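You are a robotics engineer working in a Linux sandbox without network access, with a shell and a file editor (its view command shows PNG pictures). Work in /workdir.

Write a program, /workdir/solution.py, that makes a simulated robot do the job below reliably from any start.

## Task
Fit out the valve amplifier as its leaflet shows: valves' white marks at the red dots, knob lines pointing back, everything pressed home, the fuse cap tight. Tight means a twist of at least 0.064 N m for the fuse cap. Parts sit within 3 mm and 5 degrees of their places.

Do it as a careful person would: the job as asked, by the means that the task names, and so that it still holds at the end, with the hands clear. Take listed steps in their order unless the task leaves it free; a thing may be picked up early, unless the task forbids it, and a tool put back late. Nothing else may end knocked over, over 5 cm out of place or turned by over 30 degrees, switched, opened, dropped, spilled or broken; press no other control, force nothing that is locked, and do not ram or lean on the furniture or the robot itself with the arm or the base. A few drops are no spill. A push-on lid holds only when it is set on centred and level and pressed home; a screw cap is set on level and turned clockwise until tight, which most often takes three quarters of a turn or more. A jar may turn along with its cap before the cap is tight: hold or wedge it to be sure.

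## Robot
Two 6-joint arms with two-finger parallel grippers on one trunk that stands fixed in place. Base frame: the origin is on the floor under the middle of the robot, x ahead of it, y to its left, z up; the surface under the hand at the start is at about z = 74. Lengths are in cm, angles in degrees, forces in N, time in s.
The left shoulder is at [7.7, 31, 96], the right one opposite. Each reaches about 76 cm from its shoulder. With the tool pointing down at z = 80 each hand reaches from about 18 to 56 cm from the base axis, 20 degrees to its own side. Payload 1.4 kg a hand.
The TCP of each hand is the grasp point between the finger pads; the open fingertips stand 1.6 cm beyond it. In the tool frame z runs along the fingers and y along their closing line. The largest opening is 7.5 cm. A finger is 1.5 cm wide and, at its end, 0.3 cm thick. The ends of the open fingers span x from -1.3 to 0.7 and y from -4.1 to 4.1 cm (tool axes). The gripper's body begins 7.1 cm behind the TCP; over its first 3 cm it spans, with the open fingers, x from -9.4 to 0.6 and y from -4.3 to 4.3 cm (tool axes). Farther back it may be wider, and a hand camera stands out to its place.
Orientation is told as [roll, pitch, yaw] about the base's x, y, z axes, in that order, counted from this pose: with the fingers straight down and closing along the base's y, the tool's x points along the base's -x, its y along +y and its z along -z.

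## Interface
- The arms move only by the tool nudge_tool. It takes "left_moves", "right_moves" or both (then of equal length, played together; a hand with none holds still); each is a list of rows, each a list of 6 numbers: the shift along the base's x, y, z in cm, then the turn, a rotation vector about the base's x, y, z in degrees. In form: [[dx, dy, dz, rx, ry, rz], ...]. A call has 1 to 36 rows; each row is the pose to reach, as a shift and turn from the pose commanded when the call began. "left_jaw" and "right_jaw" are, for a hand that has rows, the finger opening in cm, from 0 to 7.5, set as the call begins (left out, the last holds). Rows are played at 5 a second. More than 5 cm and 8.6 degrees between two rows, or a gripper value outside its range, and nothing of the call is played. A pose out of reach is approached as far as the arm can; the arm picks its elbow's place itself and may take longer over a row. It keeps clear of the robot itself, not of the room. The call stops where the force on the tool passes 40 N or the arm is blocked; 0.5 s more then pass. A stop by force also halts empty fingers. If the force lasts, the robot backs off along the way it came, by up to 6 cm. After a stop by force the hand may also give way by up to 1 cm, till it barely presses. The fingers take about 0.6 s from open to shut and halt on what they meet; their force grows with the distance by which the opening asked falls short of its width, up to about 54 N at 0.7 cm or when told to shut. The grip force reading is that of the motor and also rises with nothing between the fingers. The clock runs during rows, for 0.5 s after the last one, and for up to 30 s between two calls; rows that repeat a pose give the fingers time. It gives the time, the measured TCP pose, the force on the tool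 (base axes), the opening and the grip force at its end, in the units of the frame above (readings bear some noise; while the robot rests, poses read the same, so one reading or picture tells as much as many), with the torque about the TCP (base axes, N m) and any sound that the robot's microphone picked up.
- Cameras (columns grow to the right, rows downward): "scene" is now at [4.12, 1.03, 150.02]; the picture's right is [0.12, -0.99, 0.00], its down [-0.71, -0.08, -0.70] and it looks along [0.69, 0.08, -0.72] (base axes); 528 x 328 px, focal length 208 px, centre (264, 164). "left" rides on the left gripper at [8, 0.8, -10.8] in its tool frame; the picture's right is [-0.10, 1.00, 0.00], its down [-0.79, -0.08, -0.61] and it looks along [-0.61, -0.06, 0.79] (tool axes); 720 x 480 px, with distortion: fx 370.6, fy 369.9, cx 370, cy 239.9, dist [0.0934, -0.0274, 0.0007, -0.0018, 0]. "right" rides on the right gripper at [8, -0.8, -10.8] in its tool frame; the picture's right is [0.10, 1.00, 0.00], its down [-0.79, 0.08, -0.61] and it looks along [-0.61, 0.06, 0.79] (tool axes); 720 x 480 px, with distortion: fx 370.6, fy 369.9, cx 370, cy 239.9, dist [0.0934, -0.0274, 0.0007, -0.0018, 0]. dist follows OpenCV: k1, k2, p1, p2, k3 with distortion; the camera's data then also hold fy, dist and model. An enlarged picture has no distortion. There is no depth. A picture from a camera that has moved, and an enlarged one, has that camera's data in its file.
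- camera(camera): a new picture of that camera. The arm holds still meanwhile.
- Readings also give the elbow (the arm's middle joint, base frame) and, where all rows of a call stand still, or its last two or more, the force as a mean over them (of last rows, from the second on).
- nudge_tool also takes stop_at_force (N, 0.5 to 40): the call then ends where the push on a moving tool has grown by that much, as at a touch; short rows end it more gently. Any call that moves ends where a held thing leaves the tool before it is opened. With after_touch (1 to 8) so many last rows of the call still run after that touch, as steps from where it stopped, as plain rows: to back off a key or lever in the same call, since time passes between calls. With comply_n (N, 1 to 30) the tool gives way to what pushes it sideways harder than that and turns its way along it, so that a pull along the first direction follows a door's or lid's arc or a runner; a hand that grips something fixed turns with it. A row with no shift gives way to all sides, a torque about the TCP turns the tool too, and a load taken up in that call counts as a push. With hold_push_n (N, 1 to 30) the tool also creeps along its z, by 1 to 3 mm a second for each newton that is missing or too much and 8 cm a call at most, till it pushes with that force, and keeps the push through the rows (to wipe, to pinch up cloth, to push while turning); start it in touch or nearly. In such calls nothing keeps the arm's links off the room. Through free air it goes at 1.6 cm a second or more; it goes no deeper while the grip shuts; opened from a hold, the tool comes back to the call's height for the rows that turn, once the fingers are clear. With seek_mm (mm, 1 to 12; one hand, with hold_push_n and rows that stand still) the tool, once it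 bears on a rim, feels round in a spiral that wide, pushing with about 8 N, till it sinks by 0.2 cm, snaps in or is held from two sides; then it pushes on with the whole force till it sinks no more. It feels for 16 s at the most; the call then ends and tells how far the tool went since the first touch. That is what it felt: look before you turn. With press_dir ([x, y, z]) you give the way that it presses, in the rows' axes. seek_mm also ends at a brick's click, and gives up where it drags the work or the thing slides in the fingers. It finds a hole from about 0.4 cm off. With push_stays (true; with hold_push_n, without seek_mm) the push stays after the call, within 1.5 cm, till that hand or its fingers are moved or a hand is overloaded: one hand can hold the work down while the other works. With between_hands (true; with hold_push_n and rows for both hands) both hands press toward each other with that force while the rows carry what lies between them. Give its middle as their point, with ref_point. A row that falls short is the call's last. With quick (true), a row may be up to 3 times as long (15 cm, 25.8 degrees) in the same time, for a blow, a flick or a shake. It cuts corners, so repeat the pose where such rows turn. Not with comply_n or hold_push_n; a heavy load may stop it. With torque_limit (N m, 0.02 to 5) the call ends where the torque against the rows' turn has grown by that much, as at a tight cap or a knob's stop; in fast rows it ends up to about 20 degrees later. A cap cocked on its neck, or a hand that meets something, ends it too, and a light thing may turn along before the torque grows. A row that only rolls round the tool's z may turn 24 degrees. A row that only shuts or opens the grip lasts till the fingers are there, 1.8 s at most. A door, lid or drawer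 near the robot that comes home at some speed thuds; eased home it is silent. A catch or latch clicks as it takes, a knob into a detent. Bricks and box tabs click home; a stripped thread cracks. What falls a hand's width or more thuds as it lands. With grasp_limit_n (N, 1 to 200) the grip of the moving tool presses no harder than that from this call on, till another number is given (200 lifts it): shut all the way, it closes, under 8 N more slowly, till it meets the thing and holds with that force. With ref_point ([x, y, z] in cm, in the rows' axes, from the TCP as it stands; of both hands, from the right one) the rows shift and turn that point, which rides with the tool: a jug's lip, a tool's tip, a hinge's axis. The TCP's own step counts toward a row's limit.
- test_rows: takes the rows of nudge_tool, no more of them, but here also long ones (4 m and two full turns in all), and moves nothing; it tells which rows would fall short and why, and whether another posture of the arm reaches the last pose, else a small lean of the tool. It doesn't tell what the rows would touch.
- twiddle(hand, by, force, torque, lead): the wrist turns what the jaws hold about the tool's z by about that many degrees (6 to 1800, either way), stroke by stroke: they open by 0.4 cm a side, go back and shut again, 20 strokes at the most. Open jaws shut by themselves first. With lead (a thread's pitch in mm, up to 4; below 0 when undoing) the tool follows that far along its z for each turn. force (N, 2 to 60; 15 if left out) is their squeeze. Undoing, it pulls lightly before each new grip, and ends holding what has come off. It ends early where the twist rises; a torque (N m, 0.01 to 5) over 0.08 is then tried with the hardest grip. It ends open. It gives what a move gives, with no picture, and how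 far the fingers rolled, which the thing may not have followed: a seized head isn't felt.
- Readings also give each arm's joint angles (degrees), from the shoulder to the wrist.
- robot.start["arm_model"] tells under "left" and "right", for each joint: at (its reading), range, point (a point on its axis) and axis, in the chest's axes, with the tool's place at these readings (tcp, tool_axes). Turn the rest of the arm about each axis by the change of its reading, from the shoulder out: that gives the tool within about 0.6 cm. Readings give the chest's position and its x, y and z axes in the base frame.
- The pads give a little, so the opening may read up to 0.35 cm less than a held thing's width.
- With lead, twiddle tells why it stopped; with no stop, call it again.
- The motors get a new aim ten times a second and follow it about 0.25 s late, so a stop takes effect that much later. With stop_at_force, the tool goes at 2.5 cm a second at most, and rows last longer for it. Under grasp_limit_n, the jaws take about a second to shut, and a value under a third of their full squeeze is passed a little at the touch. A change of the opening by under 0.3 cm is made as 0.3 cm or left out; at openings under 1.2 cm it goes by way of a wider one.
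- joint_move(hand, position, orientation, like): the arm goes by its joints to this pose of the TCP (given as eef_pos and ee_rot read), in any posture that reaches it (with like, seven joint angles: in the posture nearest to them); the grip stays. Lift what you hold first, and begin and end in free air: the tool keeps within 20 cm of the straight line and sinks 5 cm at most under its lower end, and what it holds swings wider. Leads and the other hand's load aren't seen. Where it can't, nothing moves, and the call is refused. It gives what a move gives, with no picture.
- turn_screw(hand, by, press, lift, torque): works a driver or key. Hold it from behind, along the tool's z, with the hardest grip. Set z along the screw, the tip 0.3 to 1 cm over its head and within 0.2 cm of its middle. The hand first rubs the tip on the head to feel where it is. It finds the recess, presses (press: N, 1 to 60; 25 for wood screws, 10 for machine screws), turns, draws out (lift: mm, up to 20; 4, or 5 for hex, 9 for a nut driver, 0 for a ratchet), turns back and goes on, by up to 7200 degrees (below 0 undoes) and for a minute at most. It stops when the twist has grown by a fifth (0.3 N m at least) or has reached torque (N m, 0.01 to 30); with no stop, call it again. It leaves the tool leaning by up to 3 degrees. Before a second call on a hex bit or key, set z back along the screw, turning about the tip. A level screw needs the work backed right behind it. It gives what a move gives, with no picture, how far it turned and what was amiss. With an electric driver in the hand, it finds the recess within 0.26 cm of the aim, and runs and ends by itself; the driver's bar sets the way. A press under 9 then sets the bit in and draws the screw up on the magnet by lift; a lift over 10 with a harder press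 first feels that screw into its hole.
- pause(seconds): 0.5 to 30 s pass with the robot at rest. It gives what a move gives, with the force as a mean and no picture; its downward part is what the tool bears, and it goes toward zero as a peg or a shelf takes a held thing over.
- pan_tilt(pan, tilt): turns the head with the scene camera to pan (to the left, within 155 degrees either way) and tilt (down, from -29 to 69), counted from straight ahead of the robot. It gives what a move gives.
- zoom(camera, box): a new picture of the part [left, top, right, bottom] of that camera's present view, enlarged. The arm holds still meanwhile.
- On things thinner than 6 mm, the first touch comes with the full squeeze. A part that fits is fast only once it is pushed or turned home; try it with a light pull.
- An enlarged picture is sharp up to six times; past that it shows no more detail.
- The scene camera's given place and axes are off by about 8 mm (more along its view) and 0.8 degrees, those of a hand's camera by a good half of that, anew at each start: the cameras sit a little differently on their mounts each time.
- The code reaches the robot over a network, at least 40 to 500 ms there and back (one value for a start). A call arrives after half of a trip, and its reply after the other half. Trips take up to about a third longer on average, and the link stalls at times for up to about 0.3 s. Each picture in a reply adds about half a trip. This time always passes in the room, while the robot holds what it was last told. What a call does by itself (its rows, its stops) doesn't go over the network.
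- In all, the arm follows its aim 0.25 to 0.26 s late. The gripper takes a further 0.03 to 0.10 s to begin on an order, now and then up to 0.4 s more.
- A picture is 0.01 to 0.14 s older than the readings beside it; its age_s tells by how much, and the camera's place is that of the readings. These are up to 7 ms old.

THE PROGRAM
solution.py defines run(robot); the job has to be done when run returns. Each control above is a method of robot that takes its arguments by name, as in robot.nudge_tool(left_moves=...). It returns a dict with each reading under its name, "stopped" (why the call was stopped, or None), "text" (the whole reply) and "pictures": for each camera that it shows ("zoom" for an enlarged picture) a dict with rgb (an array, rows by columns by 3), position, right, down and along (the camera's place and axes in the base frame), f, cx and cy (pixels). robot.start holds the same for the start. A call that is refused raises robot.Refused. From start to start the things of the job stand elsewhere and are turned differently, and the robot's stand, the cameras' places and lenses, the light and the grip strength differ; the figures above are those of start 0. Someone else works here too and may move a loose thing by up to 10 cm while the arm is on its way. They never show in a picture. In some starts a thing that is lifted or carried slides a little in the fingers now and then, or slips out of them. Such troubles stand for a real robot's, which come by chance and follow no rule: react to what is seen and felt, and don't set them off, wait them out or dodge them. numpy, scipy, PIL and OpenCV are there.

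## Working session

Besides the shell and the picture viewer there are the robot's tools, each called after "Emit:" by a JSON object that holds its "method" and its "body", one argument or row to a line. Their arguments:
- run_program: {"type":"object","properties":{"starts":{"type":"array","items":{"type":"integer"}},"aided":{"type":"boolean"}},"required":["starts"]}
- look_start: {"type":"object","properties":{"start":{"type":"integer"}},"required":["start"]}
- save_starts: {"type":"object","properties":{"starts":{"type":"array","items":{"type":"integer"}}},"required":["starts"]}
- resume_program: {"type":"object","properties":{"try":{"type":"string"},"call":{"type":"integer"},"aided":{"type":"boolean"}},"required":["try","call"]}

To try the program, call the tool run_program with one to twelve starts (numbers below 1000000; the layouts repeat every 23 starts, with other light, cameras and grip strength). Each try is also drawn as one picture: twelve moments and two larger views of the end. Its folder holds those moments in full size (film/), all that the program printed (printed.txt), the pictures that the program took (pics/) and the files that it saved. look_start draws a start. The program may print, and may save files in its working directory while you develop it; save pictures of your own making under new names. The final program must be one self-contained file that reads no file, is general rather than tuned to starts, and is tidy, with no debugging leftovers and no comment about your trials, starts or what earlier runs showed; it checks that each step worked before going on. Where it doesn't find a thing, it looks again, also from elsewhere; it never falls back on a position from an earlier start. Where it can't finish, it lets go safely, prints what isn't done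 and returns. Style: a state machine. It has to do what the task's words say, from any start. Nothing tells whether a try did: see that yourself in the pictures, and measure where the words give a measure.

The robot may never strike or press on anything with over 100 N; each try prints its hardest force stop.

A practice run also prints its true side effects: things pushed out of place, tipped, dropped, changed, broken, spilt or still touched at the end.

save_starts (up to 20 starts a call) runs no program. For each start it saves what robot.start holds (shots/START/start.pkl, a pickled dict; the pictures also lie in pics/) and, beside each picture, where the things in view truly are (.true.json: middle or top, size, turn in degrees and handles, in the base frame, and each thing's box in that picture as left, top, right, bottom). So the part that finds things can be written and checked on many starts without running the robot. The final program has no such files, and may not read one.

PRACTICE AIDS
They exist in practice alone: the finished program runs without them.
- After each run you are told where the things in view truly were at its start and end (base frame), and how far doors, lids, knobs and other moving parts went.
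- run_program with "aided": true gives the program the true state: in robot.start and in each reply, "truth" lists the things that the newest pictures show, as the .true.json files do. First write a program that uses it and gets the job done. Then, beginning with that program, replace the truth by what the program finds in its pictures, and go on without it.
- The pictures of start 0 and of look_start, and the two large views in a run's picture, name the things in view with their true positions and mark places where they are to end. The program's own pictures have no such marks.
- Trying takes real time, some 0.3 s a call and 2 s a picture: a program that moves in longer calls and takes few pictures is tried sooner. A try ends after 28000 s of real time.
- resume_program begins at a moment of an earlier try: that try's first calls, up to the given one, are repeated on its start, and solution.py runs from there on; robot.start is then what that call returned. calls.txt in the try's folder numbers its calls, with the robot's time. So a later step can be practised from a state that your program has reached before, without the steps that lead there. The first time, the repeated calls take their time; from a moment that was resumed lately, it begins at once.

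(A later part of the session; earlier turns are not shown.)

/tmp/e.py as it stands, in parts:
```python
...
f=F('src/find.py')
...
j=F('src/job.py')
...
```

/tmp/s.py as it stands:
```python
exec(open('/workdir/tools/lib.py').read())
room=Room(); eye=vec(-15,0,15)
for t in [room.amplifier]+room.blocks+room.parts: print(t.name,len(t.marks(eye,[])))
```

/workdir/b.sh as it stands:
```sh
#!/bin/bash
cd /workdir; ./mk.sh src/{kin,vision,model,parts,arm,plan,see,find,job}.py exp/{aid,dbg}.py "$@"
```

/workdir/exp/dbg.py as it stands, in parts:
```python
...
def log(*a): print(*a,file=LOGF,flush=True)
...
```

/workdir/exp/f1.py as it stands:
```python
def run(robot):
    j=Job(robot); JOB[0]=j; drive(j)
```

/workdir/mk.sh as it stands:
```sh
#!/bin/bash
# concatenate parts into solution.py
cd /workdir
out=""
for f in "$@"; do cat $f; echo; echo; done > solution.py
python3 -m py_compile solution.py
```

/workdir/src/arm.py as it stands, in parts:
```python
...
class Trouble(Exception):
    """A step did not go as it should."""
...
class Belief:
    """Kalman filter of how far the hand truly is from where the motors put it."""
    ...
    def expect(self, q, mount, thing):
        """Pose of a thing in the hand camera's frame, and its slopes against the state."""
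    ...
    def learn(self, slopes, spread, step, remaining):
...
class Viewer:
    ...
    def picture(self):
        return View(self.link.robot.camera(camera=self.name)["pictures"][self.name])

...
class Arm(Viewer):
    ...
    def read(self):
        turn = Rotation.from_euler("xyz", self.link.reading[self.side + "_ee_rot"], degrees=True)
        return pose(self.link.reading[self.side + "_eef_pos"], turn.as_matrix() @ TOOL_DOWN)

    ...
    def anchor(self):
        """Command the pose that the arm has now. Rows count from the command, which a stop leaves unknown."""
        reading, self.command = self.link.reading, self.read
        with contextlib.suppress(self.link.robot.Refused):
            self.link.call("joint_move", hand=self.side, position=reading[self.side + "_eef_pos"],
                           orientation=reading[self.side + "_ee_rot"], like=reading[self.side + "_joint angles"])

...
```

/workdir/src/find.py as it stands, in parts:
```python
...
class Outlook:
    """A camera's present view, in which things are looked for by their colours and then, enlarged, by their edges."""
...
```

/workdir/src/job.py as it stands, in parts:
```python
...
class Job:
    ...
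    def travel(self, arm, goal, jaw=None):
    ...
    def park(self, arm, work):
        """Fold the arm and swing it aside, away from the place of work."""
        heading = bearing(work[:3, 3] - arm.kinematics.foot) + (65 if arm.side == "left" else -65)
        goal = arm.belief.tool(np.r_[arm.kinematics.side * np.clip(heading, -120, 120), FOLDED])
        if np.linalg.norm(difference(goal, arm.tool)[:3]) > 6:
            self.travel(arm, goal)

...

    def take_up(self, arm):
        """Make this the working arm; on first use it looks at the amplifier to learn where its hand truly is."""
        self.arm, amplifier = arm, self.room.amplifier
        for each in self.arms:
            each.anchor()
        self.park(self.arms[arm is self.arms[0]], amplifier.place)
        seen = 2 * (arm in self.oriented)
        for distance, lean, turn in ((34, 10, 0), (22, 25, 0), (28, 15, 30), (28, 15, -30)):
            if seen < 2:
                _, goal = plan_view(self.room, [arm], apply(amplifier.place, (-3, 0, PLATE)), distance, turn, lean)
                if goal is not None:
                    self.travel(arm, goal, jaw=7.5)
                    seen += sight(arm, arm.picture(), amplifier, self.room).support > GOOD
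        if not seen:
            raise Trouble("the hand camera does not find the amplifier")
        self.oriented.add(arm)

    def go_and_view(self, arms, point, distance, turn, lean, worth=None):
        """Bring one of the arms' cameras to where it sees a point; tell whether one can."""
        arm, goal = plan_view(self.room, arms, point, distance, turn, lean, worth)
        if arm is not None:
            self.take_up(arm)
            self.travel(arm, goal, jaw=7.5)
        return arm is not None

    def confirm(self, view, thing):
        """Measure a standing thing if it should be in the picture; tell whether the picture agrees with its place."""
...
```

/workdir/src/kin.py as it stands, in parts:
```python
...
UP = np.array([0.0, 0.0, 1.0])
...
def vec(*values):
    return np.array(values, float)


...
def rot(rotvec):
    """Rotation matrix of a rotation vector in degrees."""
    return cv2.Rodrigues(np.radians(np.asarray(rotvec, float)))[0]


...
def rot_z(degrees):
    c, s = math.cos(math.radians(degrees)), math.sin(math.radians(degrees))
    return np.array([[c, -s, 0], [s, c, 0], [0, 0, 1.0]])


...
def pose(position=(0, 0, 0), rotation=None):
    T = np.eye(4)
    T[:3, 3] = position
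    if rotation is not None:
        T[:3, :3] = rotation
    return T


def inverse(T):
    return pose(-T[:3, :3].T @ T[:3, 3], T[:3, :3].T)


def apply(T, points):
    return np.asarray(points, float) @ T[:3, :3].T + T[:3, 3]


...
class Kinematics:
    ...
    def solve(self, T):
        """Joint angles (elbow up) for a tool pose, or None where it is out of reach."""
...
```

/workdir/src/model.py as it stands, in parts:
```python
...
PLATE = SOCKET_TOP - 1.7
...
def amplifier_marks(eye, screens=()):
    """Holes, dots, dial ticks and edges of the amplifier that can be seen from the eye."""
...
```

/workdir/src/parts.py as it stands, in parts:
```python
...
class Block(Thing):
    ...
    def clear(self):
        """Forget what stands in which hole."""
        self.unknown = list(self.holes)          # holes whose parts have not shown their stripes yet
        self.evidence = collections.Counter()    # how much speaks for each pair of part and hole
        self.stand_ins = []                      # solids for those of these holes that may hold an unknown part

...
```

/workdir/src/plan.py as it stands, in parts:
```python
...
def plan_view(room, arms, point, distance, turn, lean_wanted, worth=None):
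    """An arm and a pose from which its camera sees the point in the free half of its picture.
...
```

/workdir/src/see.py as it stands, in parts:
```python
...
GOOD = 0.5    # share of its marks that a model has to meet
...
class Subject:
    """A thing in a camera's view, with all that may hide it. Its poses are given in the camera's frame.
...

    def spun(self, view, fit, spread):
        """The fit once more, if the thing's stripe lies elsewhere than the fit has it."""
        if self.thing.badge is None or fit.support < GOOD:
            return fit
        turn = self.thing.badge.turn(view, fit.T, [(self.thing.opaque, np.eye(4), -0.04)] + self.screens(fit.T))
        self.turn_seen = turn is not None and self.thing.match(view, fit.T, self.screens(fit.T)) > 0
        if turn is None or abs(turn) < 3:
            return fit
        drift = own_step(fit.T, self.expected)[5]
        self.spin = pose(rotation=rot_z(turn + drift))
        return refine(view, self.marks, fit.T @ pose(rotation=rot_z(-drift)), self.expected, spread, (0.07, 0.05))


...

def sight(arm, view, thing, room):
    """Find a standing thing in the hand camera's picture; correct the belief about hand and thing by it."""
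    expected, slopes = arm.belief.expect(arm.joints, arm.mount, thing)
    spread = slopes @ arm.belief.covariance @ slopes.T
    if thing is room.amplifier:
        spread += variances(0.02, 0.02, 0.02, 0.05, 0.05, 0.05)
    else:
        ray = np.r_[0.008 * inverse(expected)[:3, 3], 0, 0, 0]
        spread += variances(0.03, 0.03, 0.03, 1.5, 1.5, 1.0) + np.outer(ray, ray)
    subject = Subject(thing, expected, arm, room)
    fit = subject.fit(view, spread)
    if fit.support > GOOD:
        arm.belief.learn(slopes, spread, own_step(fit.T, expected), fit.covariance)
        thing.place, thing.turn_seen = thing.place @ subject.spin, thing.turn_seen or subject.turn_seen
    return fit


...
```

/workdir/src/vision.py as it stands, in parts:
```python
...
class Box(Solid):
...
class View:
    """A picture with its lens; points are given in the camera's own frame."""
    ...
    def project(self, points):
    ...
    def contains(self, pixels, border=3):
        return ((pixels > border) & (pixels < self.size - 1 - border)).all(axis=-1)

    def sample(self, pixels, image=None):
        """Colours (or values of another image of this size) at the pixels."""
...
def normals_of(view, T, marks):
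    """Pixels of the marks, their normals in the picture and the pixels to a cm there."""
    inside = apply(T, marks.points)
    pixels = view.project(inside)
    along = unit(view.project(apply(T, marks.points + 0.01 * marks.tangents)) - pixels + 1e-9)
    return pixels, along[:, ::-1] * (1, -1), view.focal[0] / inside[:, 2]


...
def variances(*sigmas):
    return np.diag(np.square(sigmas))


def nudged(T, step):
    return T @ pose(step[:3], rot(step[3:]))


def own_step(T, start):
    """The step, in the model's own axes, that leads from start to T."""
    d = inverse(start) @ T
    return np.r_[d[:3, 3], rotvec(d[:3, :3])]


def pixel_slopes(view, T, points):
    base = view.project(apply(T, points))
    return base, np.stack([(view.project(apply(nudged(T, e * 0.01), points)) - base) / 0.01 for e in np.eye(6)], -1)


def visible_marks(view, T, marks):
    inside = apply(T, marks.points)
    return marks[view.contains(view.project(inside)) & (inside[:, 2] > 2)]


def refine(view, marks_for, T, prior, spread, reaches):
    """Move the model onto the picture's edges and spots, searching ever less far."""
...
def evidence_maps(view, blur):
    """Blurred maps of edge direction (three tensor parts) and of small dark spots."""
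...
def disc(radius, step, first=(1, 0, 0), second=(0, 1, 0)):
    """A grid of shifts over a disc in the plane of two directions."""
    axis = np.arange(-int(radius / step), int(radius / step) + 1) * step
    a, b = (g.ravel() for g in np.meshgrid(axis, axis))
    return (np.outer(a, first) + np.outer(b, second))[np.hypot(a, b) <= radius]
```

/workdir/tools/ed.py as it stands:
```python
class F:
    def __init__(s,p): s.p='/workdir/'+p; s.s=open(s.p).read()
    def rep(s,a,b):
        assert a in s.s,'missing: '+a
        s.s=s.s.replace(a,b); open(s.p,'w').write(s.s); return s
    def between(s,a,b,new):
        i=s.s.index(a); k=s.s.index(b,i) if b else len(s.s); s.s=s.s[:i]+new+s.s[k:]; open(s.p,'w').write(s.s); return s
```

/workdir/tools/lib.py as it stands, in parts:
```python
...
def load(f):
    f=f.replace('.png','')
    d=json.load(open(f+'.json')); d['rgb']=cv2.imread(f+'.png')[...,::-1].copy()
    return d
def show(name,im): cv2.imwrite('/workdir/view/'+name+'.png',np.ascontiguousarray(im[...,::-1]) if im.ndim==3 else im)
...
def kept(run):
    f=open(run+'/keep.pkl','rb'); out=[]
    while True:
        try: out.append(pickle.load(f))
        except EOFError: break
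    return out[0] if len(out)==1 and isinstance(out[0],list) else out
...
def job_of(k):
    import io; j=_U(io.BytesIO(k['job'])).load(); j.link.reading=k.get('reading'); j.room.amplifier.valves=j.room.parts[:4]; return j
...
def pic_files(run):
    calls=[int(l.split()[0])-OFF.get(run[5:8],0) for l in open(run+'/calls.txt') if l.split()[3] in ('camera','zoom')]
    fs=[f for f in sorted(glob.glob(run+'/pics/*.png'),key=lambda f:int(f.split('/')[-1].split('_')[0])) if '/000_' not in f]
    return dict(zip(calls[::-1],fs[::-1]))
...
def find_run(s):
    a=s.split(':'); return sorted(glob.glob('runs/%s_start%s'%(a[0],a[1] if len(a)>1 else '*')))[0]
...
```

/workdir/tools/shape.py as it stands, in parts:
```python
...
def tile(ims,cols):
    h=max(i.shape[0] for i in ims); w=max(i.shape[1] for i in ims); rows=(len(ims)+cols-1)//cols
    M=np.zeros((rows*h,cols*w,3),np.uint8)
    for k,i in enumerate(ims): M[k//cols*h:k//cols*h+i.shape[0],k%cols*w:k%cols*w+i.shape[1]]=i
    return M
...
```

```bash
cd /workdir && cat > tools/first2.py <<'E'
exec(open('/workdir/tools/lib.py').read())
D=pickle.load(open('/tmp/first.pkl','rb')); rng=np.random.default_rng(int(os.environ.get('seed',1))); R=[]; t0=time.time()
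if len(sys.argv)>1: exec(open(sys.argv[1]).read())
for d in D[::int(os.environ.get('ev',1))]:
    k=d['k']; j=job_of(k); arm=j.arms[d['side']=='right']; v=View(load(d['f'])); amp=j.room.amplifier
    exp,sl=arm.belief.expect(arm.joints,arm.mount,amp); sp=sl@arm.belief.covariance@sl.T+variances(0.02,0.02,0.02,.05,.05,.05)
    z=rng.normal(size=6); m=rng.uniform(2.5,5); e=np.linalg.cholesky(sp)@(z/np.linalg.norm(z)*m)
    exp2=k['T']@inverse(pose(e[:3],rot(e[3:])))
    s=Subject(amp,exp,arm,j.room); s.expected=exp2; f=s.fit(v,sp); err=np.abs(own_step(f.T,k['T'])[:3]).max()
    R.append((m,f.support,err))
    if f.support>GOOD and err>.4: print('FALSE',d['run'],f.support,err)
R=np.array(R); ok=(R[:,1]>.7)&(R[:,2]<.4)
for a,b in ((2.5,3.3),(3.3,4.1),(4.1,5)): w=(R[:,0]>a)&(R[:,0]<=b); print(a,b,ok[w].sum(),'/',w.sum())
print('%.1f s each'%((time.time()-t0)/len(R)))
E
cat > /tmp/v1.py <<'E'
def search(view, marks, T, shifts, variants, grain, keep):
    marks = visible_marks(view, T, marks)
    if len(marks) < 6:
        return [T]
    marks = marks[(marks.spot > 0) | (np.arange(len(marks)) % (1 + len(marks) // 220) == 0)]
    maps = evidence_maps(view, max(1.0, grain * view.focal[0] / np.median(apply(T, marks.points)[:, 2])))
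    scores = []
    for variant in variants:
        base, slopes = pixel_slopes(view, variant, marks.points)
        nx, ny = normals_of(view, variant, marks)[1].T
        pixels = base + np.einsum("nkp,sp->snk", slopes, shifts)
        m = view.sample(pixels, maps)
        edge = m[..., 0] * (nx * nx - 0.5 * ny * ny) + 3 * m[..., 1] * nx * ny + m[..., 2] * (ny * ny - 0.5 * nx * nx)
        scores.append((np.where(marks.spot > 0, 3 * m[..., 3], edge) * view.contains(pixels)).sum(axis=1))
    scores = np.array(scores)
    best, score, chosen = scores.argmax(axis=0), scores.max(axis=0), []
    for _ in range(keep):
        k = int(score.argmax())
        chosen.append(nudged(variants[best[k]], shifts[k]))
        score[np.linalg.norm((shifts - shifts[k])[:,:3], axis=1) < 3 * grain] = -np.inf
    return chosen
def fit(self, view, spread):
        expected, doubt = self.expected, math.sqrt(np.linalg.eigvalsh(spread[:3, :3])[-1])
        fits = [refine(view, self.marks, expected, expected, spread, (0.3, 0.2, 0.12, 0.07, 0.05))]
        if fits[0].support < 0.75:
            grain = float(np.clip(doubt / 3, 0.06, 0.2))
            along = np.linalg.solve(spread[:2, :2], spread[:2]); rest = spread - spread[:, :2] @ along
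            heights = math.sqrt(rest[2, 2]) * (np.linspace(-1.5, 1.5, 5) if doubt > 0.4 else vec(-1.5, 0, 1.5))
            turns = math.sqrt(rest[5, 5]) * np.linspace(-2, 2, 7) if self.thing.angular else (0,)
            variants = [expected @ pose((0, 0, z), rot_z(turn)) for turn in turns for z in heights]
            reaches = [reach for reach in (0.5, 0.4, 0.3, 0.2, 0.12, 0.07, 0.05) if reach <= 2.5 * grain + 0.06]
            shifts = disc(min(3 * doubt + 0.4, 7.5), grain)[:, :2] @ along
            for start in search(view, self.marks(expected), expected, shifts, variants, grain, 3):
                fits.append(refine(view, self.marks, start, expected, spread, reaches))
        return self.spun(view, max(fits, key=lambda fit: fit.merit), spread)
Subject.fit=fit
E
export OMP_NUM_THREADS=1; (python3 tools/first2.py > /tmp/o0 &) ; python3 tools/first2.py /tmp/v1.py; cat /tmp/o0
```

```text
2.5 3.3 18 / 22
3.3 4.1 16 / 22
4.1 5 7 / 31
1.6 s each
FALSE runs/045_start101 0.5143312172508702 0.6876592938161501
2.5 3.3 16 / 22
3.3 4.1 13 / 22
4.1 5 5 / 31
0.9 s each
```

```bash
cd /workdir && cat > /tmp/v2.py <<'E'
exec(open('/tmp/v1.py').read())
G=float(os.environ.get('G',.4)); NK=int(os.environ.get('NK',3)); RE=eval(os.environ.get('RE','(0.9,0.7,0.5,0.4,0.3,0.2,0.12,0.07,0.05)'))
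def fit(self, view, spread):
        expected, doubt = self.expected, math.sqrt(np.linalg.eigvalsh(spread[:3, :3])[-1])
        fits = [refine(view, self.marks, expected, expected, spread, (0.3, 0.2, 0.12, 0.07, 0.05))]
        if fits[0].support < 0.75:
            marks=visible_marks(view,expected,self.marks(expected))
            root=np.linalg.cholesky(spread); J=pixel_slopes(view,expected,marks.points)[1]@root*np.linalg.norm(expected[:3,3])/view.focal[0]
            mean=J.mean(axis=0); _,_,vt=np.linalg.svd(mean); along=(root@np.linalg.pinv(mean)).T; free=vt[2:]
            _,size,pc=np.linalg.svd((J@free.T).reshape(-1,4),full_matrices=False); size=size/np.sqrt(len(J))
            grain=G
            axes=[np.arange(-int(3.5*s/grain/ST+.5),int(3.5*s/grain/ST+.5)+1)*grain*ST/s for s in size]
            steps=np.array([z for z in itertools.product(*axes) if np.linalg.norm(z)<4.2])@pc@free@root.T
            variants=[nudged(expected,s) for s in steps]
            shifts=disc(4*np.linalg.svd(mean)[1][0],grain)[:,:2]@along
            if os.environ.get('V'): print(size,len(variants),len(shifts))
            for start in search(view, marks, expected, shifts, variants, grain, NK):
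                fits.append(refine(view, self.marks, start, expected, spread, RE))
        return self.spun(view, max(fits, key=lambda fit: fit.merit), spread)
ST=float(os.environ.get('ST',1))
Subject.fit=fit
E
export OMP_NUM_THREADS=1; V=1 ev=15 python3 tools/first2.py /tmp/v2.py; (G=0.3 RE="(.5,.4,.3,.2,.12,.07,.05)" python3 tools/first2.py /tmp/v2.py > /tmp/o0 &) ; G=.4 python3 tools/first2.py /tmp/v2.py; sleep 100; cat /tmp/o0
```

```text
[0.5  0.27 0.07 0.05] 41 3181
[0.42 0.33 0.06 0.03] 51 3397
[0.44 0.39 0.09 0.06] 59 4709
[0.47 0.27 0.07 0.05] 41 2957
[0.47 0.35 0.09 0.06] 55 4001
2.5 3.3 1 / 1
3.3 4.1 0 / 0
4.1 5 4 / 4
1.8 s each
FALSE runs/053_start148 0.5043667964297588 0.7058643583735211
2.5 3.3 20 / 22
3.3 4.1 17 / 22
4.1 5 22 / 31
2.0 s each
```

```bash
cd /workdir && cat /tmp/o0; cat > /tmp/v3.py <<'E'
exec(open('/tmp/v2.py').read())
_r=refine
def refine(view,mf,T,prior,spread,reaches):
    f=_r(view,mf,T,prior,spread,reaches); P=amplifier_marks(vec(0,0,50)).points
    e=lambda X: np.sqrt(np.square(view.project(apply(X,P))-view.project(apply(k['T'],P))).sum(1).mean())*np.linalg.norm(X[:3,3])/view.focal[0]
    LOG.append('%.1f>%.1f(%.2f)'%(e(T),e(f.T),f.support)); return f
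_f=fit
def fit2(s,v,sp):
    LOG.clear(); f=_f(s,v,sp)
    if f.support<.7: print(d['run'],round(m,1),LOG,round(k['support'],2))
    return f
LOG=[]; Subject.fit=fit2
E
export OMP_NUM_THREADS=1; G=.4 python3 tools/first2.py /tmp/v3.py
```

```text
runs/045_start101 4.6 ['5.2>5.2(0.15)', '7.9>8.0(0.25)', '6.5>6.4(0.28)', '5.5>5.3(0.30)'] 0.86
runs/045_start104 4.8 ['8.1>8.2(0.08)', '0.7>0.9(0.28)', '1.8>1.7(0.22)', '1.8>2.3(0.20)'] 0.88
runs/045_start108 3.4 ['8.1>8.1(0.19)', '0.7>0.5(0.30)', '2.0>1.9(0.23)', '16.5>16.4(0.23)'] 0.97
runs/049_start109 4.4 ['12.6>12.6(0.33)', '7.6>7.8(0.32)', '6.0>5.8(0.40)', '8.0>7.9(0.38)'] 0.86
runs/049_start110 4.9 ['11.9>12.0(0.05)', '1.9>2.0(0.20)', '2.2>2.1(0.14)', '3.8>3.5(0.13)'] 0.92
runs/049_start112 3.8 ['11.1>11.0(0.10)', '1.2>1.4(0.38)', '1.3>0.8(0.34)', '2.8>2.6(0.30)'] 0.78
runs/049_start114 3.7 ['7.9>7.8(0.20)', '7.3>7.0(0.30)', '5.5>5.1(0.35)', '8.1>7.8(0.33)'] 0.82
runs/050_start109 4.2 ['8.3>8.4(0.11)', '0.9>0.7(0.33)', '2.1>2.0(0.21)', '19.8>19.1(0.19)'] 0.95
runs/050_start111 4.3 ['11.6>11.7(0.17)', '8.3>8.3(0.27)', '7.8>7.5(0.24)', '16.2>16.1(0.18)'] 0.8
runs/050_start114 2.6 ['2.6>2.7(0.33)', '7.7>7.6(0.35)', '9.7>9.6(0.33)', '7.7>8.0(0.31)'] 0.86
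runs/050_start115 4.2 ['10.4>10.3(0.23)', '7.2>7.6(0.30)', '9.2>9.2(0.33)', '7.3>7.2(0.35)'] 0.87
runs/052_start124 3.2 ['8.3>8.5(0.08)', '1.0>1.1(0.29)', '3.7>3.6(0.17)', '1.4>0.9(0.29)'] 0.96
runs/053_start127 4.3 ['14.1>14.2(0.09)', '2.5>2.8(0.20)', '3.7>4.0(0.17)', '2.7>2.7(0.15)'] 0.94
runs/053_start131 4.1 ['10.9>11.1(0.15)', '1.4>1.9(0.44)', '1.0>0.3(0.60)', '2.7>3.0(0.33)'] 0.87
runs/053_start148 3.9 ['4.8>4.8(0.14)', '8.6>8.5(0.11)', '1.0>0.3(0.50)', '2.5>2.6(0.20)'] 0.92
FALSE runs/053_start148 0.5043667964297588 0.7058643583735211
runs/053_start156 4.2 ['10.7>10.5(0.11)', '1.5>1.3(0.22)', '2.6>2.5(0.19)', '3.6>3.7(0.17)'] 0.77
2.5 3.3 20 / 22
3.3 4.1 17 / 22
4.1 5 22 / 31
2.2 s each
```

```bash
cd /workdir && cat /tmp/o0; cat > /tmp/b.py <<'E'
exec(open('/workdir/tools/lib.py').read())
D=pickle.load(open('/tmp/first.pkl','rb')); ims=[]
for d in D:
    if d['run'][5:] in ('045_start101','049_start109','050_start111','050_start114') and d['k']['support']<.87:
        v=View(load(d['f'])); m=evidence_maps(v,0.4*370/34)
        ims+=[cv2.resize(v.rgb.astype(np.uint8),(450,300)),cv2.resize((np.clip(np.dstack([m[...,0],m[...,2],m[...,3]]),0,1)*255*1.0).astype(np.uint8),(450,300))]
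show('a',tile(ims[:12],4))
E
python3 /tmp/b.py
```

```text
(no output)
```

View /workdir/view/a.png

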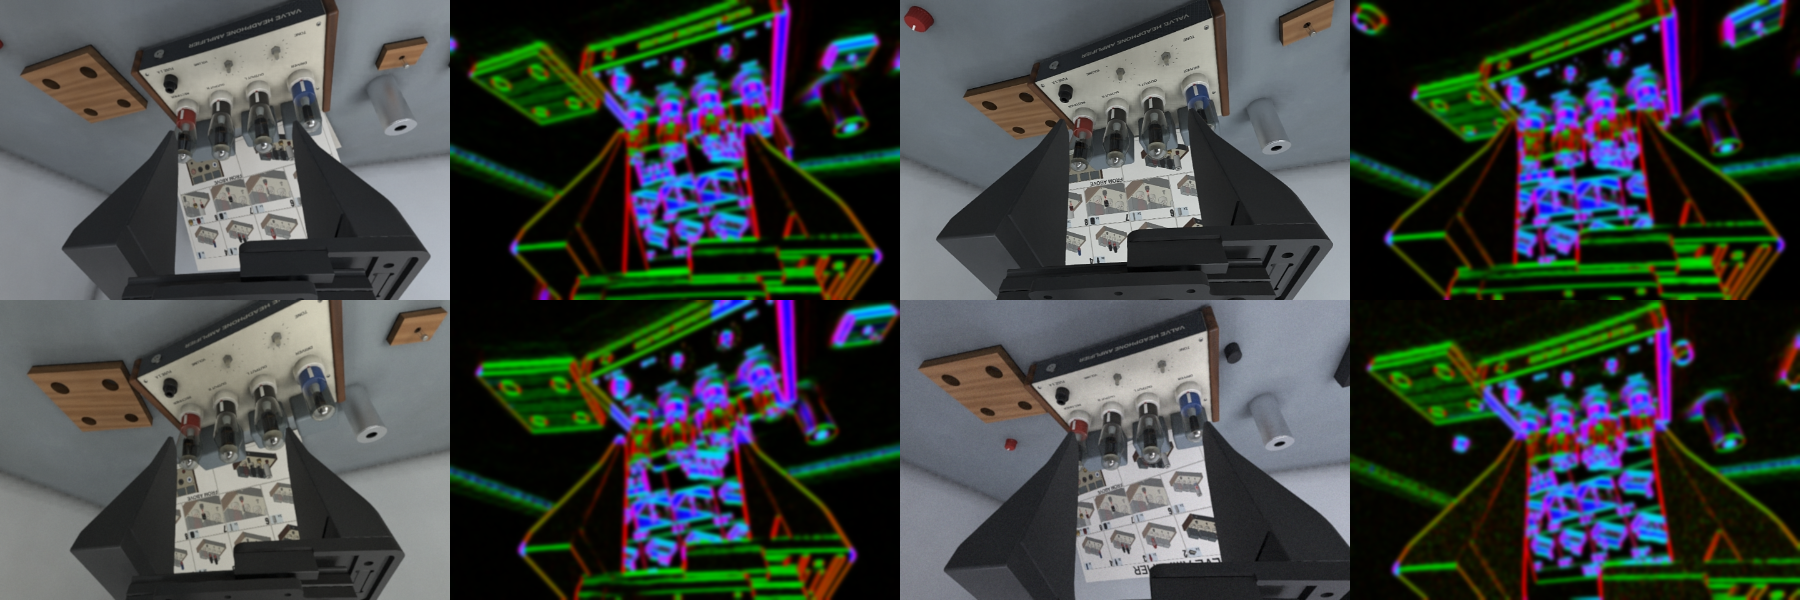

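```bash
cd /workdir && pkill -f first2.py; cat > tools/first3.py <<'E'
exec(open('/workdir/tools/lib.py').read())
D=pickle.load(open('/tmp/first.pkl','rb')); rng=np.random.default_rng(int(os.environ.get('seed',1))); R=[]; t0=time.time()
def rough(arm,view,room):
    amp=room.amplifier
    guesses=Outlook(arm,view,room).guesses(amp,amp.place,Box((-15,-15,0),(15,15,0)))
    if guesses:
        expected,slopes=arm.belief.expect(arm.joints,arm.mount,amp)
        ray=np.r_[inverse(expected)[:3,3]-UP*PLATE,0,0,0]
        noise=variances(N,N,N,30,30,6)+np.outer(ray,ray)
        step=own_step(inverse(arm.camera)@guesses[0],expected)
        arm.belief.learn(slopes,slopes@arm.belief.covariance@slopes.T+noise,step,0)
        return step
N=float(os.environ.get('N',.8))
if len(sys.argv)>1: exec(open(sys.argv[1]).read())
for d in D[::int(os.environ.get('ev',1))]:
    k=d['k']; j=job_of(k); arm=j.arms[d['side']=='right']; v=View(load(d['f'])); amp=j.room.amplifier; b=arm.belief
    P0=b.covariance.copy()
    for _ in range(3):
        exp,sl=b.expect(arm.joints,arm.mount,amp); sp=sl@P0@sl.T+variances(0.02,0.02,0.02,.05,.05,.05); b.state+=P0@sl.T@np.linalg.solve(sp,own_step(k['T'],exp))
    z=rng.normal(size=6); m=rng.uniform(2.5,5); e=np.linalg.cholesky(sp)@(z/np.linalg.norm(z)*m)
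    b.state-=P0@sl.T@np.linalg.solve(sp,e); b.covariance=P0
    P=amplifier_marks(vec(0,0,50)).points
    def ee(X): return np.sqrt(np.square(v.project(apply(X,P))-v.project(apply(k['T'],P))).sum(1).mean())*np.linalg.norm(X[:3,3])/v.focal[0]
    e0=ee(inverse(arm.camera)@amp.place); st=rough(arm,v,j.room); e1=ee(inverse(arm.camera)@amp.place)
    f=sight(arm,v,amp,j.room); err=np.abs(own_step(f.T,k['T'])[:3]).max()
    R.append((m,f.support,err,e1))
    if f.support>GOOD and err>.4: print('FALSE',d['run'],f.support,err)
    if f.support<.7: print(d['run'],round(m,1),'%.1f>%.1f>%.1f (%.2f)'%(e0,e1,ee(f.T),f.support),st)
R=np.array(R); ok=(R[:,1]>.7)&(R[:,2]<.4)
for a,b in ((2.5,3.3),(3.3,4.1),(4.1,5)): w=(R[:,0]>a)&(R[:,0]<=b); print(a,b,ok[w].sum(),'/',w.sum())
print('%.1f s each'%((time.time()-t0)/len(R)),'after rough',np.percentile(R[:,3],[50,90,100]))
E
export OMP_NUM_THREADS=1; python3 tools/first3.py
```

```text
runs/045_start100 4.0 2.2>1.2>0.9 (0.34) [ 1.8  -1.8  -0.    0.    0.   -0.01]
runs/045_start101 4.6 5.3>2.7>0.4 (0.46) [ 5.41 -0.59  0.    0.   -0.01  0.01]
runs/045_start101 4.3 4.9>2.0>0.6 (0.33) [ 4.2  -0.6  -0.   -0.01 -0.    0.  ]
runs/045_start107 4.6 9.3>3.6>0.2 (0.56) [ -7.81   0.6   -0.     0.01   0.01 -10.01]
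runs/049_start100 4.4 10.4>3.7>0.6 (0.34) [-9.01  3.   -0.01 -0.    0.01 10.01]
FALSE runs/050_start109 0.5374165312730457 5.7319754434807955
runs/050_start109 4.9 15.5>7.8>6.9 (0.54) [ 13.81 -15.01   0.01  -0.01  -0.01  -0.01]
runs/050_start111 3.6 4.0>5.0>0.6 (0.38) [-3.    3.   -0.   -0.01 -0.    0.  ]
runs/052_start119 4.6 6.5>1.7>0.6 (0.30) [-1.81  4.2  -0.   -0.    0.   10.01]
runs/052_start120 3.6 6.8>2.7>0.3 (0.56) [-3.    4.21 -0.    0.01  0.   -9.99]
runs/052_start121 4.9 9.7>3.8>0.9 (0.37) [ 1.79  5.41 -0.01  0.01  0.01 -0.  ]
runs/053_start131 4.1 11.4>6.1>6.8 (0.30) [11.41  4.2   0.01 -0.   -0.01 10.01]
runs/053_start148 3.9 4.9>3.9>1.0 (0.29) [  9.     1.8   -0.     0.01   0.01 -10.  ]
runs/053_start156 4.2 10.8>7.0>2.9 (0.17) [10.2   9.    0.01 -0.   -0.01 10.  ]
2.5 3.3 22 / 22
3.3 4.1 17 / 22
4.1 5 23 / 31
0.8 s each after rough [1.92 3.89 7.77]
```

```bash
cd /workdir && cat > /tmp/v4.py <<'E'
K_=float(os.environ.get('K',2)); NT=[]
def fit(self, view, spread):
        expected, doubt = self.expected, math.sqrt(np.linalg.eigvalsh(spread[:3, :3])[-1])
        fits = [refine(view, self.marks, expected, expected, spread, (0.3, 0.2, 0.12, 0.07, 0.05))]
        draws = np.random.default_rng(0).multivariate_normal(np.zeros(6), K_ * spread, 15)
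        for n,middle in enumerate([expected] + [nudged(expected, s*draw) for draw in draws for s in (1,-1)]):
            if max(f.support for f in fits) >= 0.72: break
            grain = float(np.clip(doubt / 3, 0.06, 0.2))
            heights = math.sqrt(spread[2, 2]) * (np.linspace(-1.5, 1.5, 5) if doubt > 0.4 else vec(-1.5, 0, 1.5))
            turns = math.sqrt(spread[5, 5]) * np.linspace(-2, 2, 7) if self.thing.angular else (0,)
            variants = [middle @ pose((0, 0, z), rot_z(turn)) for turn in turns for z in heights]
            reaches = [reach for reach in (0.5, 0.4, 0.3, 0.2, 0.12, 0.07, 0.05) if reach <= 2.5 * grain + 0.06]
            shifts = disc(min(3 * doubt + 0.4, 4.5), grain)
            for start in search(view, self.marks(middle), middle, shifts, variants, grain, 3):
                fits.append(refine(view, self.marks, start, expected, spread, reaches))
        NT.append(n)
        return self.spun(view, max(fits, key=lambda fit: fit.merit), spread)
Subject.fit=fit
import atexit; atexit.register(lambda: print(sorted(NT)))
E
export OMP_NUM_THREADS=1; (K=1 python3 tools/first2.py /tmp/v4.py > /tmp/o0 &) ; K=2 python3 tools/first2.py /tmp/v4.py; sleep 30; cat /tmp/o0
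```

```text
2.5 3.3 22 / 22
3.3 4.1 22 / 22
4.1 5 30 / 31
5.2 s each
[1, 1, 1, 1, 1, 1, 1, 1, 1, 1, 1, 1, 1, 1, 1, 1, 1, 1, 1, 1, 1, 1, 1, 1, 1, 1, 1, 1, 1, 1, 1, 1, 1, 1, 2, 3, 3, 3, 4, 4, 4, 4, 4, 5, 5, 5, 5, 5, 5, 5, 6, 6, 6, 6, 6, 6, 7, 7, 7, 8, 10, 11, 11, 12, 15, 15, 17, 21, 21, 22, 28, 29, 29, 30, 30]
FALSE runs/049_start109 0.5372572817281988 5.783831154117129
2.5 3.3 22 / 22
3.3 4.1 22 / 22
4.1 5 27 / 31
5.6 s each
[1, 1, 1, 1, 1, 1, 1, 1, 1, 1, 1, 1, 1, 1, 1, 1, 1, 1, 1, 1, 1, 1, 1, 1, 1, 1, 1, 1, 1, 1, 1, 1, 1, 1, 2, 3, 3, 3, 4, 4, 4, 4, 4, 5, 5, 5, 5, 5, 5, 5, 5, 5, 6, 6, 6, 6, 6, 6, 6, 6, 7, 7, 7, 15, 18, 20, 22, 28, 29, 29, 30, 30, 30, 30, 30]
```

```bash
cd /workdir && python3 - <<'E'
exec(open('tools/ed.py').read())
F('src/see.py').between('    def fit(self, view, spread):','    def spun(','''    def fit(self, view, spread, draws=0):
        """Fit from the expected pose; where that is poor, search round it, and then round poses drawn by chance."""
        expected = self.expected
        fits = [refine(view, self.marks, expected, expected, spread, (0.3, 0.2, 0.12, 0.07, 0.05))]
        for step in [np.zeros(6), *np.random.default_rng(0).multivariate_normal(np.zeros(6), 2 * spread, draws)]:
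            if max(fit.support for fit in fits) < 0.75:
                fits += self.fits_round(view, nudged(expected, step), spread)
        return self.spun(view, max(fits, key=lambda fit: fit.merit), spread)

    def fits_round(self, view, middle, spread):
        """The best few fits as far round a pose as it is in doubt."""
        doubt = math.sqrt(np.linalg.eigvalsh(spread[:3, :3])[-1])
        grain = float(np.clip(doubt / 3, 0.06, 0.2))
        heights = math.sqrt(spread[2, 2]) * (np.linspace(-1.5, 1.5, 5) if doubt > 0.4 else vec(-1.5, 0, 1.5))
        turns = math.sqrt(spread[5, 5]) * np.linspace(-2, 2, 7) if self.thing.angular else (0,)
        variants = [middle @ pose((0, 0, z), rot_z(turn)) for turn in turns for z in heights]
        reaches = [reach for reach in (0.5, 0.4, 0.3, 0.2, 0.12, 0.07, 0.05) if reach <= 2.5 * grain + 0.06]
        starts = search(view, self.marks(middle), middle, disc(min(3 * doubt + 0.4, 4.5), grain), variants, grain, 3)
        return [refine(view, self.marks, start, self.expected, spread, reaches) for start in starts]

''').rep('def sight(arm, view, thing, room):','def sight(arm, view, thing, room, draws=0):').rep('''    fit = subject.fit(view, spread)
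    if fit.support > GOOD:
        arm.belief.learn''','''    fit = subject.fit(view, spread, draws)
    if fit.support > GOOD:
        arm.belief.learn''')
F('src/job.py').between('    def take_up(self, arm):','    def go_and_view(','''    def take_up(self, arm):
        """Make this the working arm."""
        self.arm = arm
        for each in self.arms:
            each.anchor()
        self.park(self.arms[arm is self.arms[0]], self.room.amplifier.place)
        if arm not in self.oriented:
            self.orient(arm)

    def orient(self, arm):
        """Learn where a hand truly is by looking at the amplifier with it, from afar and then from near by."""
        amplifier = self.room.amplifier

        def finds(distance, turn, lean, draws):
            _, goal = plan_view(self.room, [arm], apply(amplifier.place, (-3, 0, PLATE)), distance, turn, lean)
            if goal is not None:
                self.travel(arm, goal, jaw=7.5)
            return goal is not None and sight(arm, arm.picture(), amplifier, self.room, draws).support > 0.58

        for turn in (0, 30, -30):
            if finds(34, turn, 10, 30) and finds(22, turn, 25, 3):
                return self.oriented.add(arm)
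            arm.belief = Belief(arm.kinematics)
        raise Trouble("the hand camera does not find the amplifier")

''')
E
grep -n "def sight\b\|def sight(" -A8 exp/dbg.py | head -20; export OMP_NUM_THREADS=1; sed -i 's/f=s.fit(v,sp); err/f=s.fit(v,sp,30); err/' tools/first2.py; (seed=2 python3 tools/first2.py > /tmp/o0 &); grep -h -A6 "joint0" runs/05[0-3]*/log.txt | grep -c xx; python3 - <<'E'
import glob,re
a=[];b=[]
for f in sorted(glob.glob('/workdir/runs/05[0-3]_*/log.txt')):
    L=open(f).read().split('\n')
    S=[(i,float(m[1]),m[2]) for i,l in enumerate(L) for m in [re.search(r'sight amplifier (\d\.\d+)/\d+ dtool=\[([^]]*)\]',l)] if m]
    for k,(i,s,d) in enumerate(S):
        if max(abs(float(x)) for x in d.split()[3:])>1.2 and S[k+1][0]-i==2: a.append(s); b.append(S[k+1][1])
print(sorted(a)[:10],sorted(b)[:10],len(a))
E
```

```text
0
[0.8, 0.81, 0.82, 0.84, 0.85, 0.86, 0.87, 0.87, 0.87, 0.88] [0.79, 0.81, 0.81, 0.81, 0.82, 0.83, 0.85, 0.85, 0.86, 0.86] 41
```

```bash
cd /workdir && cat exp/dbg.py | cut -c1-260; cat exp/aid.py | cut -c1-200
```

```text
import pickle, time, traceback, copy, base64
np.set_printoptions(precision=2,suppress=True,linewidth=220)
LOGF=open('log.txt','w'); KEEPF=open('keep.pkl','wb'); JOB=[None]; LAST={}
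def log(*a): print(*a,file=LOGF,flush=True)
def keep(**k): pickle.dump(k,KEEPF); KEEPF.flush()
def ncall(): return JOB[0].link.robot._n-1+globals().get('OFFSET',0)
def truth_of(part):
    j=JOB[0]; c=[t for t in j.link.reading.get('truth') or [] if part is not None and t['name']==TRUE_NAME.get(part.name,part.name)]
    at=(j.arm.tool@j.arm.held)[:3,3] if j.arm is not None and j.arm.held is not None and part is j.part else part.place[:3,3] if part is not None and part.place is not None else 0
    return min(c,key=lambda t:np.linalg.norm(vec(*t['centre'])-at)) if c else None
def tstr(t): return '' if t is None else 'T%s/%g/%g'%(tuple(t['centre']),t['yaw']+90,t['tilt'])
def snapshot(j):
    robot=j.link.robot; reading=j.link.reading; j.link.robot=j.link.reading=None; rgb=[a.lens.rgb for a in j.arms+[j.head]]
    for a in j.arms+[j.head]: a.lens.rgb=None
    first=j.__dict__.pop('prepare',None); b=freeze(j)
    j.link.robot,j.link.reading=robot,reading
    for a,r in zip(j.arms+[j.head],rgb): a.lens.rgb=r
    return b
class _P(pickle.Pickler):
    def persistent_id(s,o): return o.__name__ if isinstance(o,type) and globals().get(o.__name__) is o and (o.__name__=='Plan' or o.__module__ not in ('builtins','collections')) and not o.__module__.startswith(('numpy','scipy')) else None
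class _U(pickle.Unpickler):
    def persistent_load(s,n): return globals()[n]
def freeze(o):
    import io; f=io.BytesIO(); _P(f,4).dump(o); return f.getvalue()
def thaw(b):
    import io; return _U(io.BytesIO(b)).load()
Arm.force=property(lambda s:vec(*(s.link.reading.get(s.side+'_mean force') or s.link.reading[s.side+'_wrist_force'])))
_call=Link.call
def call(s,name,**k):
    r=_call(s,name,**k); j=JOB[0]; a=j.arm if j else None
    extra=[l for l in r['text'].split('\n') if l.startswith('heard') or 'short' in l or 'seek_mm' in k and not l.startswith(('left','right','chest','head','time'))]
    if a is not None and (j.verbose or extra or r['stopped']):
        rows=k.get(a.side+'_moves'); cmd=stepped(a.command,np.array(rows[-1])) if rows else a.command; qc=a.kinematics.solve(cmd)
        where='off=%s'%j.offset()[[0,1,2,3,4,5]] if a.held is not None else 'p=%s'%a.tool[:3,3]
        log(f"   #{ncall()} {name[:5]}{len(rows or [])} t={r['time']:.0f} {where} tr={None if qc is None else qc-a.joints} Fz={a.force[2]:.0f} Mz={r[a.side+'_torque'][2]} o={a.opening}/{r[a.side+'_finger_force']}",tstr(truth_of(j.part)),r['stopped'] or '',*ext
    return r
Link.call=call
_vinit=View.__init__
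def vinit(s,p): _vinit(s,p); s.n=ncall() if JOB[0] else -1
View.__init__=vinit
def _wrap(f,kind):
    def g(arm,view,thing,room,*a,**k):
        views=[view]
        j=JOB[0]; before=arm.tool; held=arm.held; place=thing.place; t=time.process_time(); snap=snapshot(j)
        fit=f(arm,view,thing,room,*a,**k)
        keep(kind=kind,name=thing.name,ns=[v.n for v in views],side=arm.side,job=snap,reading={k:v for k,v in j.link.reading.items() if k not in('pictures',)},T=fit.T,support=fit.support,count=fit.count)
        more=''
        if kind in('held','slid'): more='dheld=%s'%own_step(arm.held,held)
        elif thing is not room.amplifier: more='at=%s %.0f d=%s %s'%(thing.place[:3,3],rotvec(thing.place[:3,:3])[2],difference(thing.place,place)[[0,1,2,5]],tstr(truth_of(thing)))
        if fit.count>8 or thing is not room.amplifier: log(f'  #{views[-1].n} {kind} {thing.name} {fit.support:.2f}/{fit.count} dtool={difference(arm.tool,before)}',more,'off=%s'%j.offset() if arm.held is not None else '','%.1fs'%(time.process_time()-t))
        return fit
    return g
sight=_wrap(sight,'sight')
_slid,_held=sight_slid,sight_held
def sight_slid(arm,view,part,room):
    j=JOB[0]; snap=snapshot(j); h=_slid(arm,view,part,room)
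    keep(kind='slid',name=part.name,ns=[view.n],side=arm.side,job=snap,reading={k:v for k,v in j.link.reading.items() if k!='pictures'},T=inverse(arm.mount)@(arm.held if h is None else h),support=1,count=0)
    if h is not None: log(f'  #{view.n} slid {part.name} 1.00/0 dheld={own_step(h,arm.held)}')
    return h
def sight_held(arm,held,part,room):
    j=JOB[0]; snap=snapshot(j); s,h=_held(arm,held,part,room)
    keep(kind='held',name=part.name,ns=[ncall()],side=arm.side,job=snap,reading={k:v for k,v in j.link.reading.items() if k!='pictures'},T=inverse(arm.mount)@h,support=s,count=0)
    log(f'  #{ncall()} held {part.name} {s:.2f}/0 dheld={own_step(h,arm.held)} off={own_step(arm.tool@h,room.seat(part))}')
    return s,h
_hul=Job.height_under_load
def hul(j,f):
    snap=snapshot(j); h=_hul(j,f); keep(kind='load',name='amplifier',n=ncall(),job=snap,h=h); log(f'  #{ncall()} height {h:.2f} read {j.offset()[2]:.2f} at {f} N',tstr(truth_of(j.part))); return h
Job.height_under_load=hul
class Halt(BaseException): pass
STATES='prepare find_amplifier survey search choose inspect approach reach grasp lift set_aside carry align insert back_off slide press lower set_on screw regrip release check retake recover finish'.split()+globals().get('MORE_STATES',[])
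def _state(name):
    f=getattr(Job,name)
    def g(j):
        p=j.plan
        log(f"[{ncall()}] {name} {j.part and j.part.name} t={j.link.reading['time']:.0f} cpu={time.process_time():.0f}",(p.arm.side,p.lean,p.pick_heading,p.seat_heading,round(float(p.cost),1),None if p.spot is None else p.spot[:2,3]) if name=='approach' else '
        keep(kind='state',name=name,part=j.part and j.part.name,n=ncall(),job=snapshot(j))
        if globals().get('UNTIL') and UNTIL(j,name): raise Halt()
        try: return f(j)
        except (Trouble,j.link.robot.Refused) as e: log('TROUBLE',name,j.part and j.part.name,repr(e)); raise
        except ValueError: log('TROUBLE',traceback.format_exc()); raise
    g.__name__=name; setattr(Job,name,g)
for _n in STATES: _state(_n)
def drive(j,first=None):
    JOB[0]=j
    if first: j.prepare=getattr(j,first)
    try: j.run()
    except Halt: pass
    except Exception: log(traceback.format_exc()); print(traceback.format_exc()[-600:])
_seated=sight_seated
def sight_seated(arm,view,part,room):
    snap=snapshot(JOB[0]); fit,off=_seated(arm,view,part,room)
    keep(kind='seated',name=part.name,ns=[view.n],side=arm.side,job=snap,reading={k:v for k,v in JOB[0].link.reading.items() if k!='pictures'},T=fit.T,support=fit.support,count=fit.count)
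    log(f'  #{view.n} seated {part.name} {fit.support:.2f}/{fit.count} off={off}',tstr(truth_of(part))); return fit,off
def resumed(robot,blob):
    j=thaw(base64.b64decode(blob)); j.link.robot,j.link.reading,j.link.sounds=robot,robot.start,[]; JOB[0]=j; return j
Job.verbose=True

SEEN={}
def note_truth(r):
    for t in r.get('truth') or []:
        if JOB[0] and JOB[0].part is None: SEEN[(t['name'],tuple(t['centre']))]=t
_pic=Viewer.picture
def pic(s):
    r=s.link.robot.camera(camera=s.name); note_truth(r); return View(r['pictures'][s.name])
Viewer.picture=pic
_oinit=Outlook.__init__
def oinit(s,viewer,view,room):
    _oinit(s,viewer,view,room); keep(kind='outlook',name=viewer.name,n=view.n,job=snapshot(JOB[0]),reading={k:v for k,v in JOB[0].link.reading.items() if k!='pictures'}); log(f'  #{view.n} outlook {viewer.name} eye={s.eye}')
Outlook.__init__=oinit
_meas=Outlook.measure
def meas(s,thing,guess,view,doubt):
    t=time.process_time(); f=_meas(s,thing,guess,view,doubt)
    keep(kind='measure',name=thing.name,n=view.n,o=s.view.n,viewer=s.viewer.name,guess=guess,doubt=doubt,T=f.fit.T,support=f.fit.support,count=f.fit.count,place=f.place,likeness=f.likeness,job=snapshot(JOB[0]))
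    log(f'  #{view.n} measure {thing.name} guess={guess[:2,3]} -> {f.place[:2,3]} {bearing(f.place[:3,0]):.0f}{"*" if f.turn_seen else ""} s={f.fit.support:.2f}/{f.fit.count} like={f.likeness:.2f} m={f.match} {time.process_time()-t:.1f}s')
    return f
Outlook.measure=meas
def compare(j):
    room=j.room; T=list(SEEN.values()); keep(kind='truth',truth=T)
    a=[t for t in T if t['name']=='valve amplifier']
    if not a or room.amplifier.place is None: return
    A=pose((*a[0]['centre'][:2],74),rot_z(a[0]['yaw']+90))@pose((-.2,.1,0)); W=A@inverse(room.amplifier.place)
    log('CMP amp',own_step(room.amplifier.place,A)[[0,1,5]])
    for th in room.blocks+room.parts:
        c=[t for t in T if t['name']==TRUE_NAME.get(th.name,th.name)]
        if th.place is None: log('CMP',th.name,'MISSING',[t['centre'] for t in c]); continue
        P=W@th.place
        if not c: log('CMP',th.name,'no truth',P[:2,3]); continue
        t=min(c,key=lambda t:np.linalg.norm(P[:2,3]-t['centre'][:2]))
        log('CMP',th.name,P[:2,3]-t['centre'][:2],('%.0f%s'%(wrap(bearing(P[:3,0])-t['yaw']-90),'' if th.turn_seen or th.angular else '?')) if th.badge or th.angular else '')
TRUE_NAME={'rectifier':'red rectifier valve','output R':'black output valve','output L':'black output valve','driver':'small driver valve','shield':'valve shield','fuse':'glass fuse','fuse cap':'fuse 
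CENTRE={'rectifier':3.65,'output R':3.95,'output L':3.95,'driver':3.0,'shield':4.8,'fuse':1.6,'fuse cap':1.1,'small knob':.94,'large knob':.94}
def true_pose(part,t): return pose(vec(*t['centre'])-UP*CENTRE[part.name],rot_z(t['yaw']+90))
def room_from_truth(room,things,amp=None):
    by=lambda n:[t for t in things if t['name']==n]
    flat=lambda t:pose((t['centre'][0],t['centre'][1],74),rot_z(t['yaw']+90))
    room.amplifier.place=(flat(by('valve amplifier')[0]) if by('valve amplifier') else amp)@pose((-.2,.1,0))
    for b in room.blocks:
        if by(b.name): b.place=flat(by(b.name)[0])
    for p in room.parts:
        c=by(TRUE_NAME[p.name])
        if p.name=='fuse' and not c: c=[dict(t,centre=list(t['centre'][:2])+[76.0]) for t in by('fuse block')]
        if p.name.startswith('output'):
            c=sorted(c,key=lambda t:apply(inverse(room.amplifier.place),t['centre'])[0])[p.name=='output L':]
        if c: p.place=true_pose(p,c[0]); p.place[2,3]=74+p.stands
def amp_of(n):
    n%=23
    return pose((36.8,39.6,74),rot_z(45)) if n in (10,13,18) else pose((39.6,-36.8,74),rot_z(-45)) if n in (11,14,21) else pose((54,2,74))
```

```bash
cd /workdir && cat /tmp/o0; cat > /tmp/c.py <<'E'
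exec(open('/workdir/tools/lib.py').read())
run=find_run('053:130'); K=[k for k in kept(run) if k['kind']=='outlook' and 258<k['n']<375]; ims=[]; F=pic_files(run)
for k in K:
    j=job_of(k); vw={'scene':j.head,'left':j.arms[0],'right':j.arms[1]}[k['name']]; v=View(load(F[k['n']]))
    p=v.project(apply(inverse(vw.camera),vec(71.5,12.6,76)))
    if v.contains(p,20):
        im=cv2.getRectSubPix(v.rgb.astype(np.uint8),(240,180),tuple(map(float,p))); im=cv2.resize(im,(480,360),interpolation=cv2.INTER_CUBIC); cv2.putText(im,'%s %d'%(k['name'],k['n']),(3,14),0,.5,(255,255,0),1); ims.append(im)
show('a',tile(ims[:6],3)); print(len(ims))
E
python3 /tmp/c.py
```

```text
12
```

View /workdir/view/a.png

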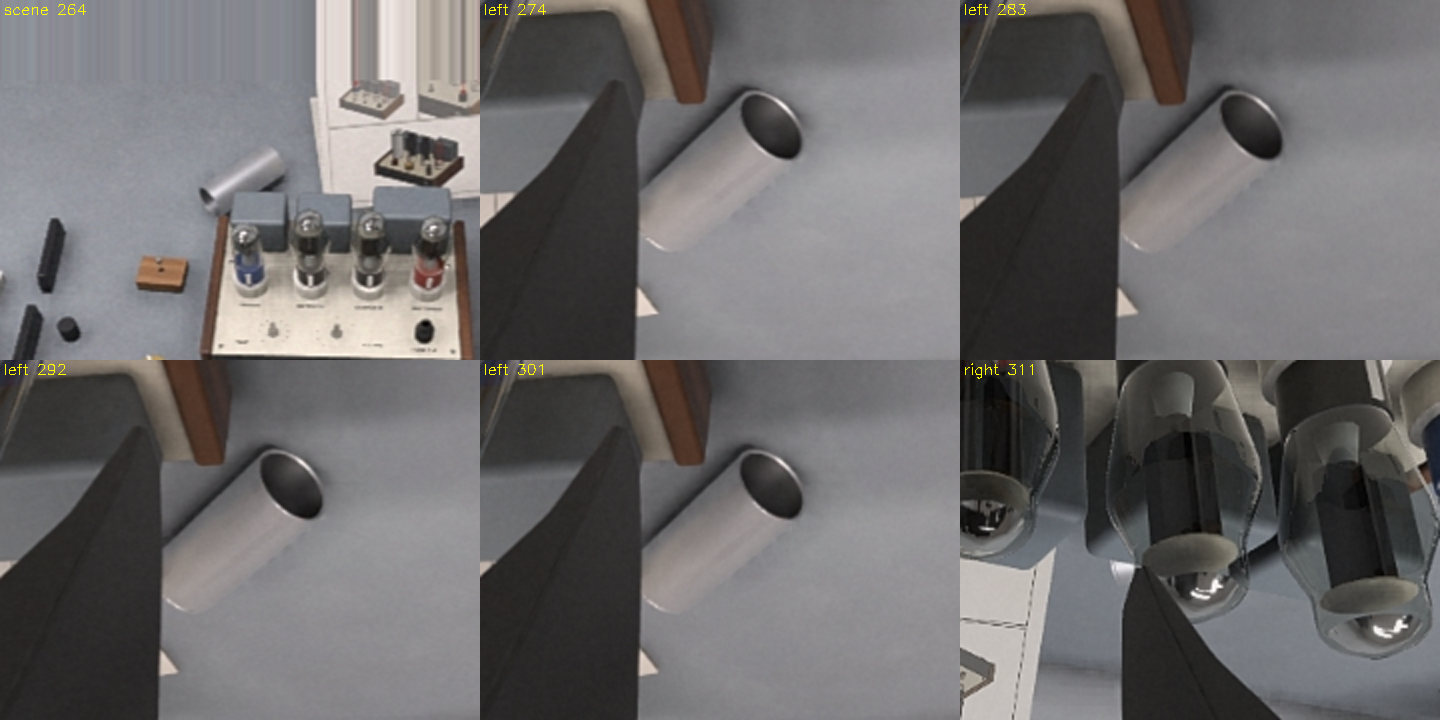

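```bash
cd /workdir && sleep 200; cat /tmp/o0; pgrep -f first2; ./b.sh exp/f1.py
```

```text
2.5 3.3 23 / 23
3.3 4.1 25 / 25
4.1 5 24 / 27
3.8 s each
```

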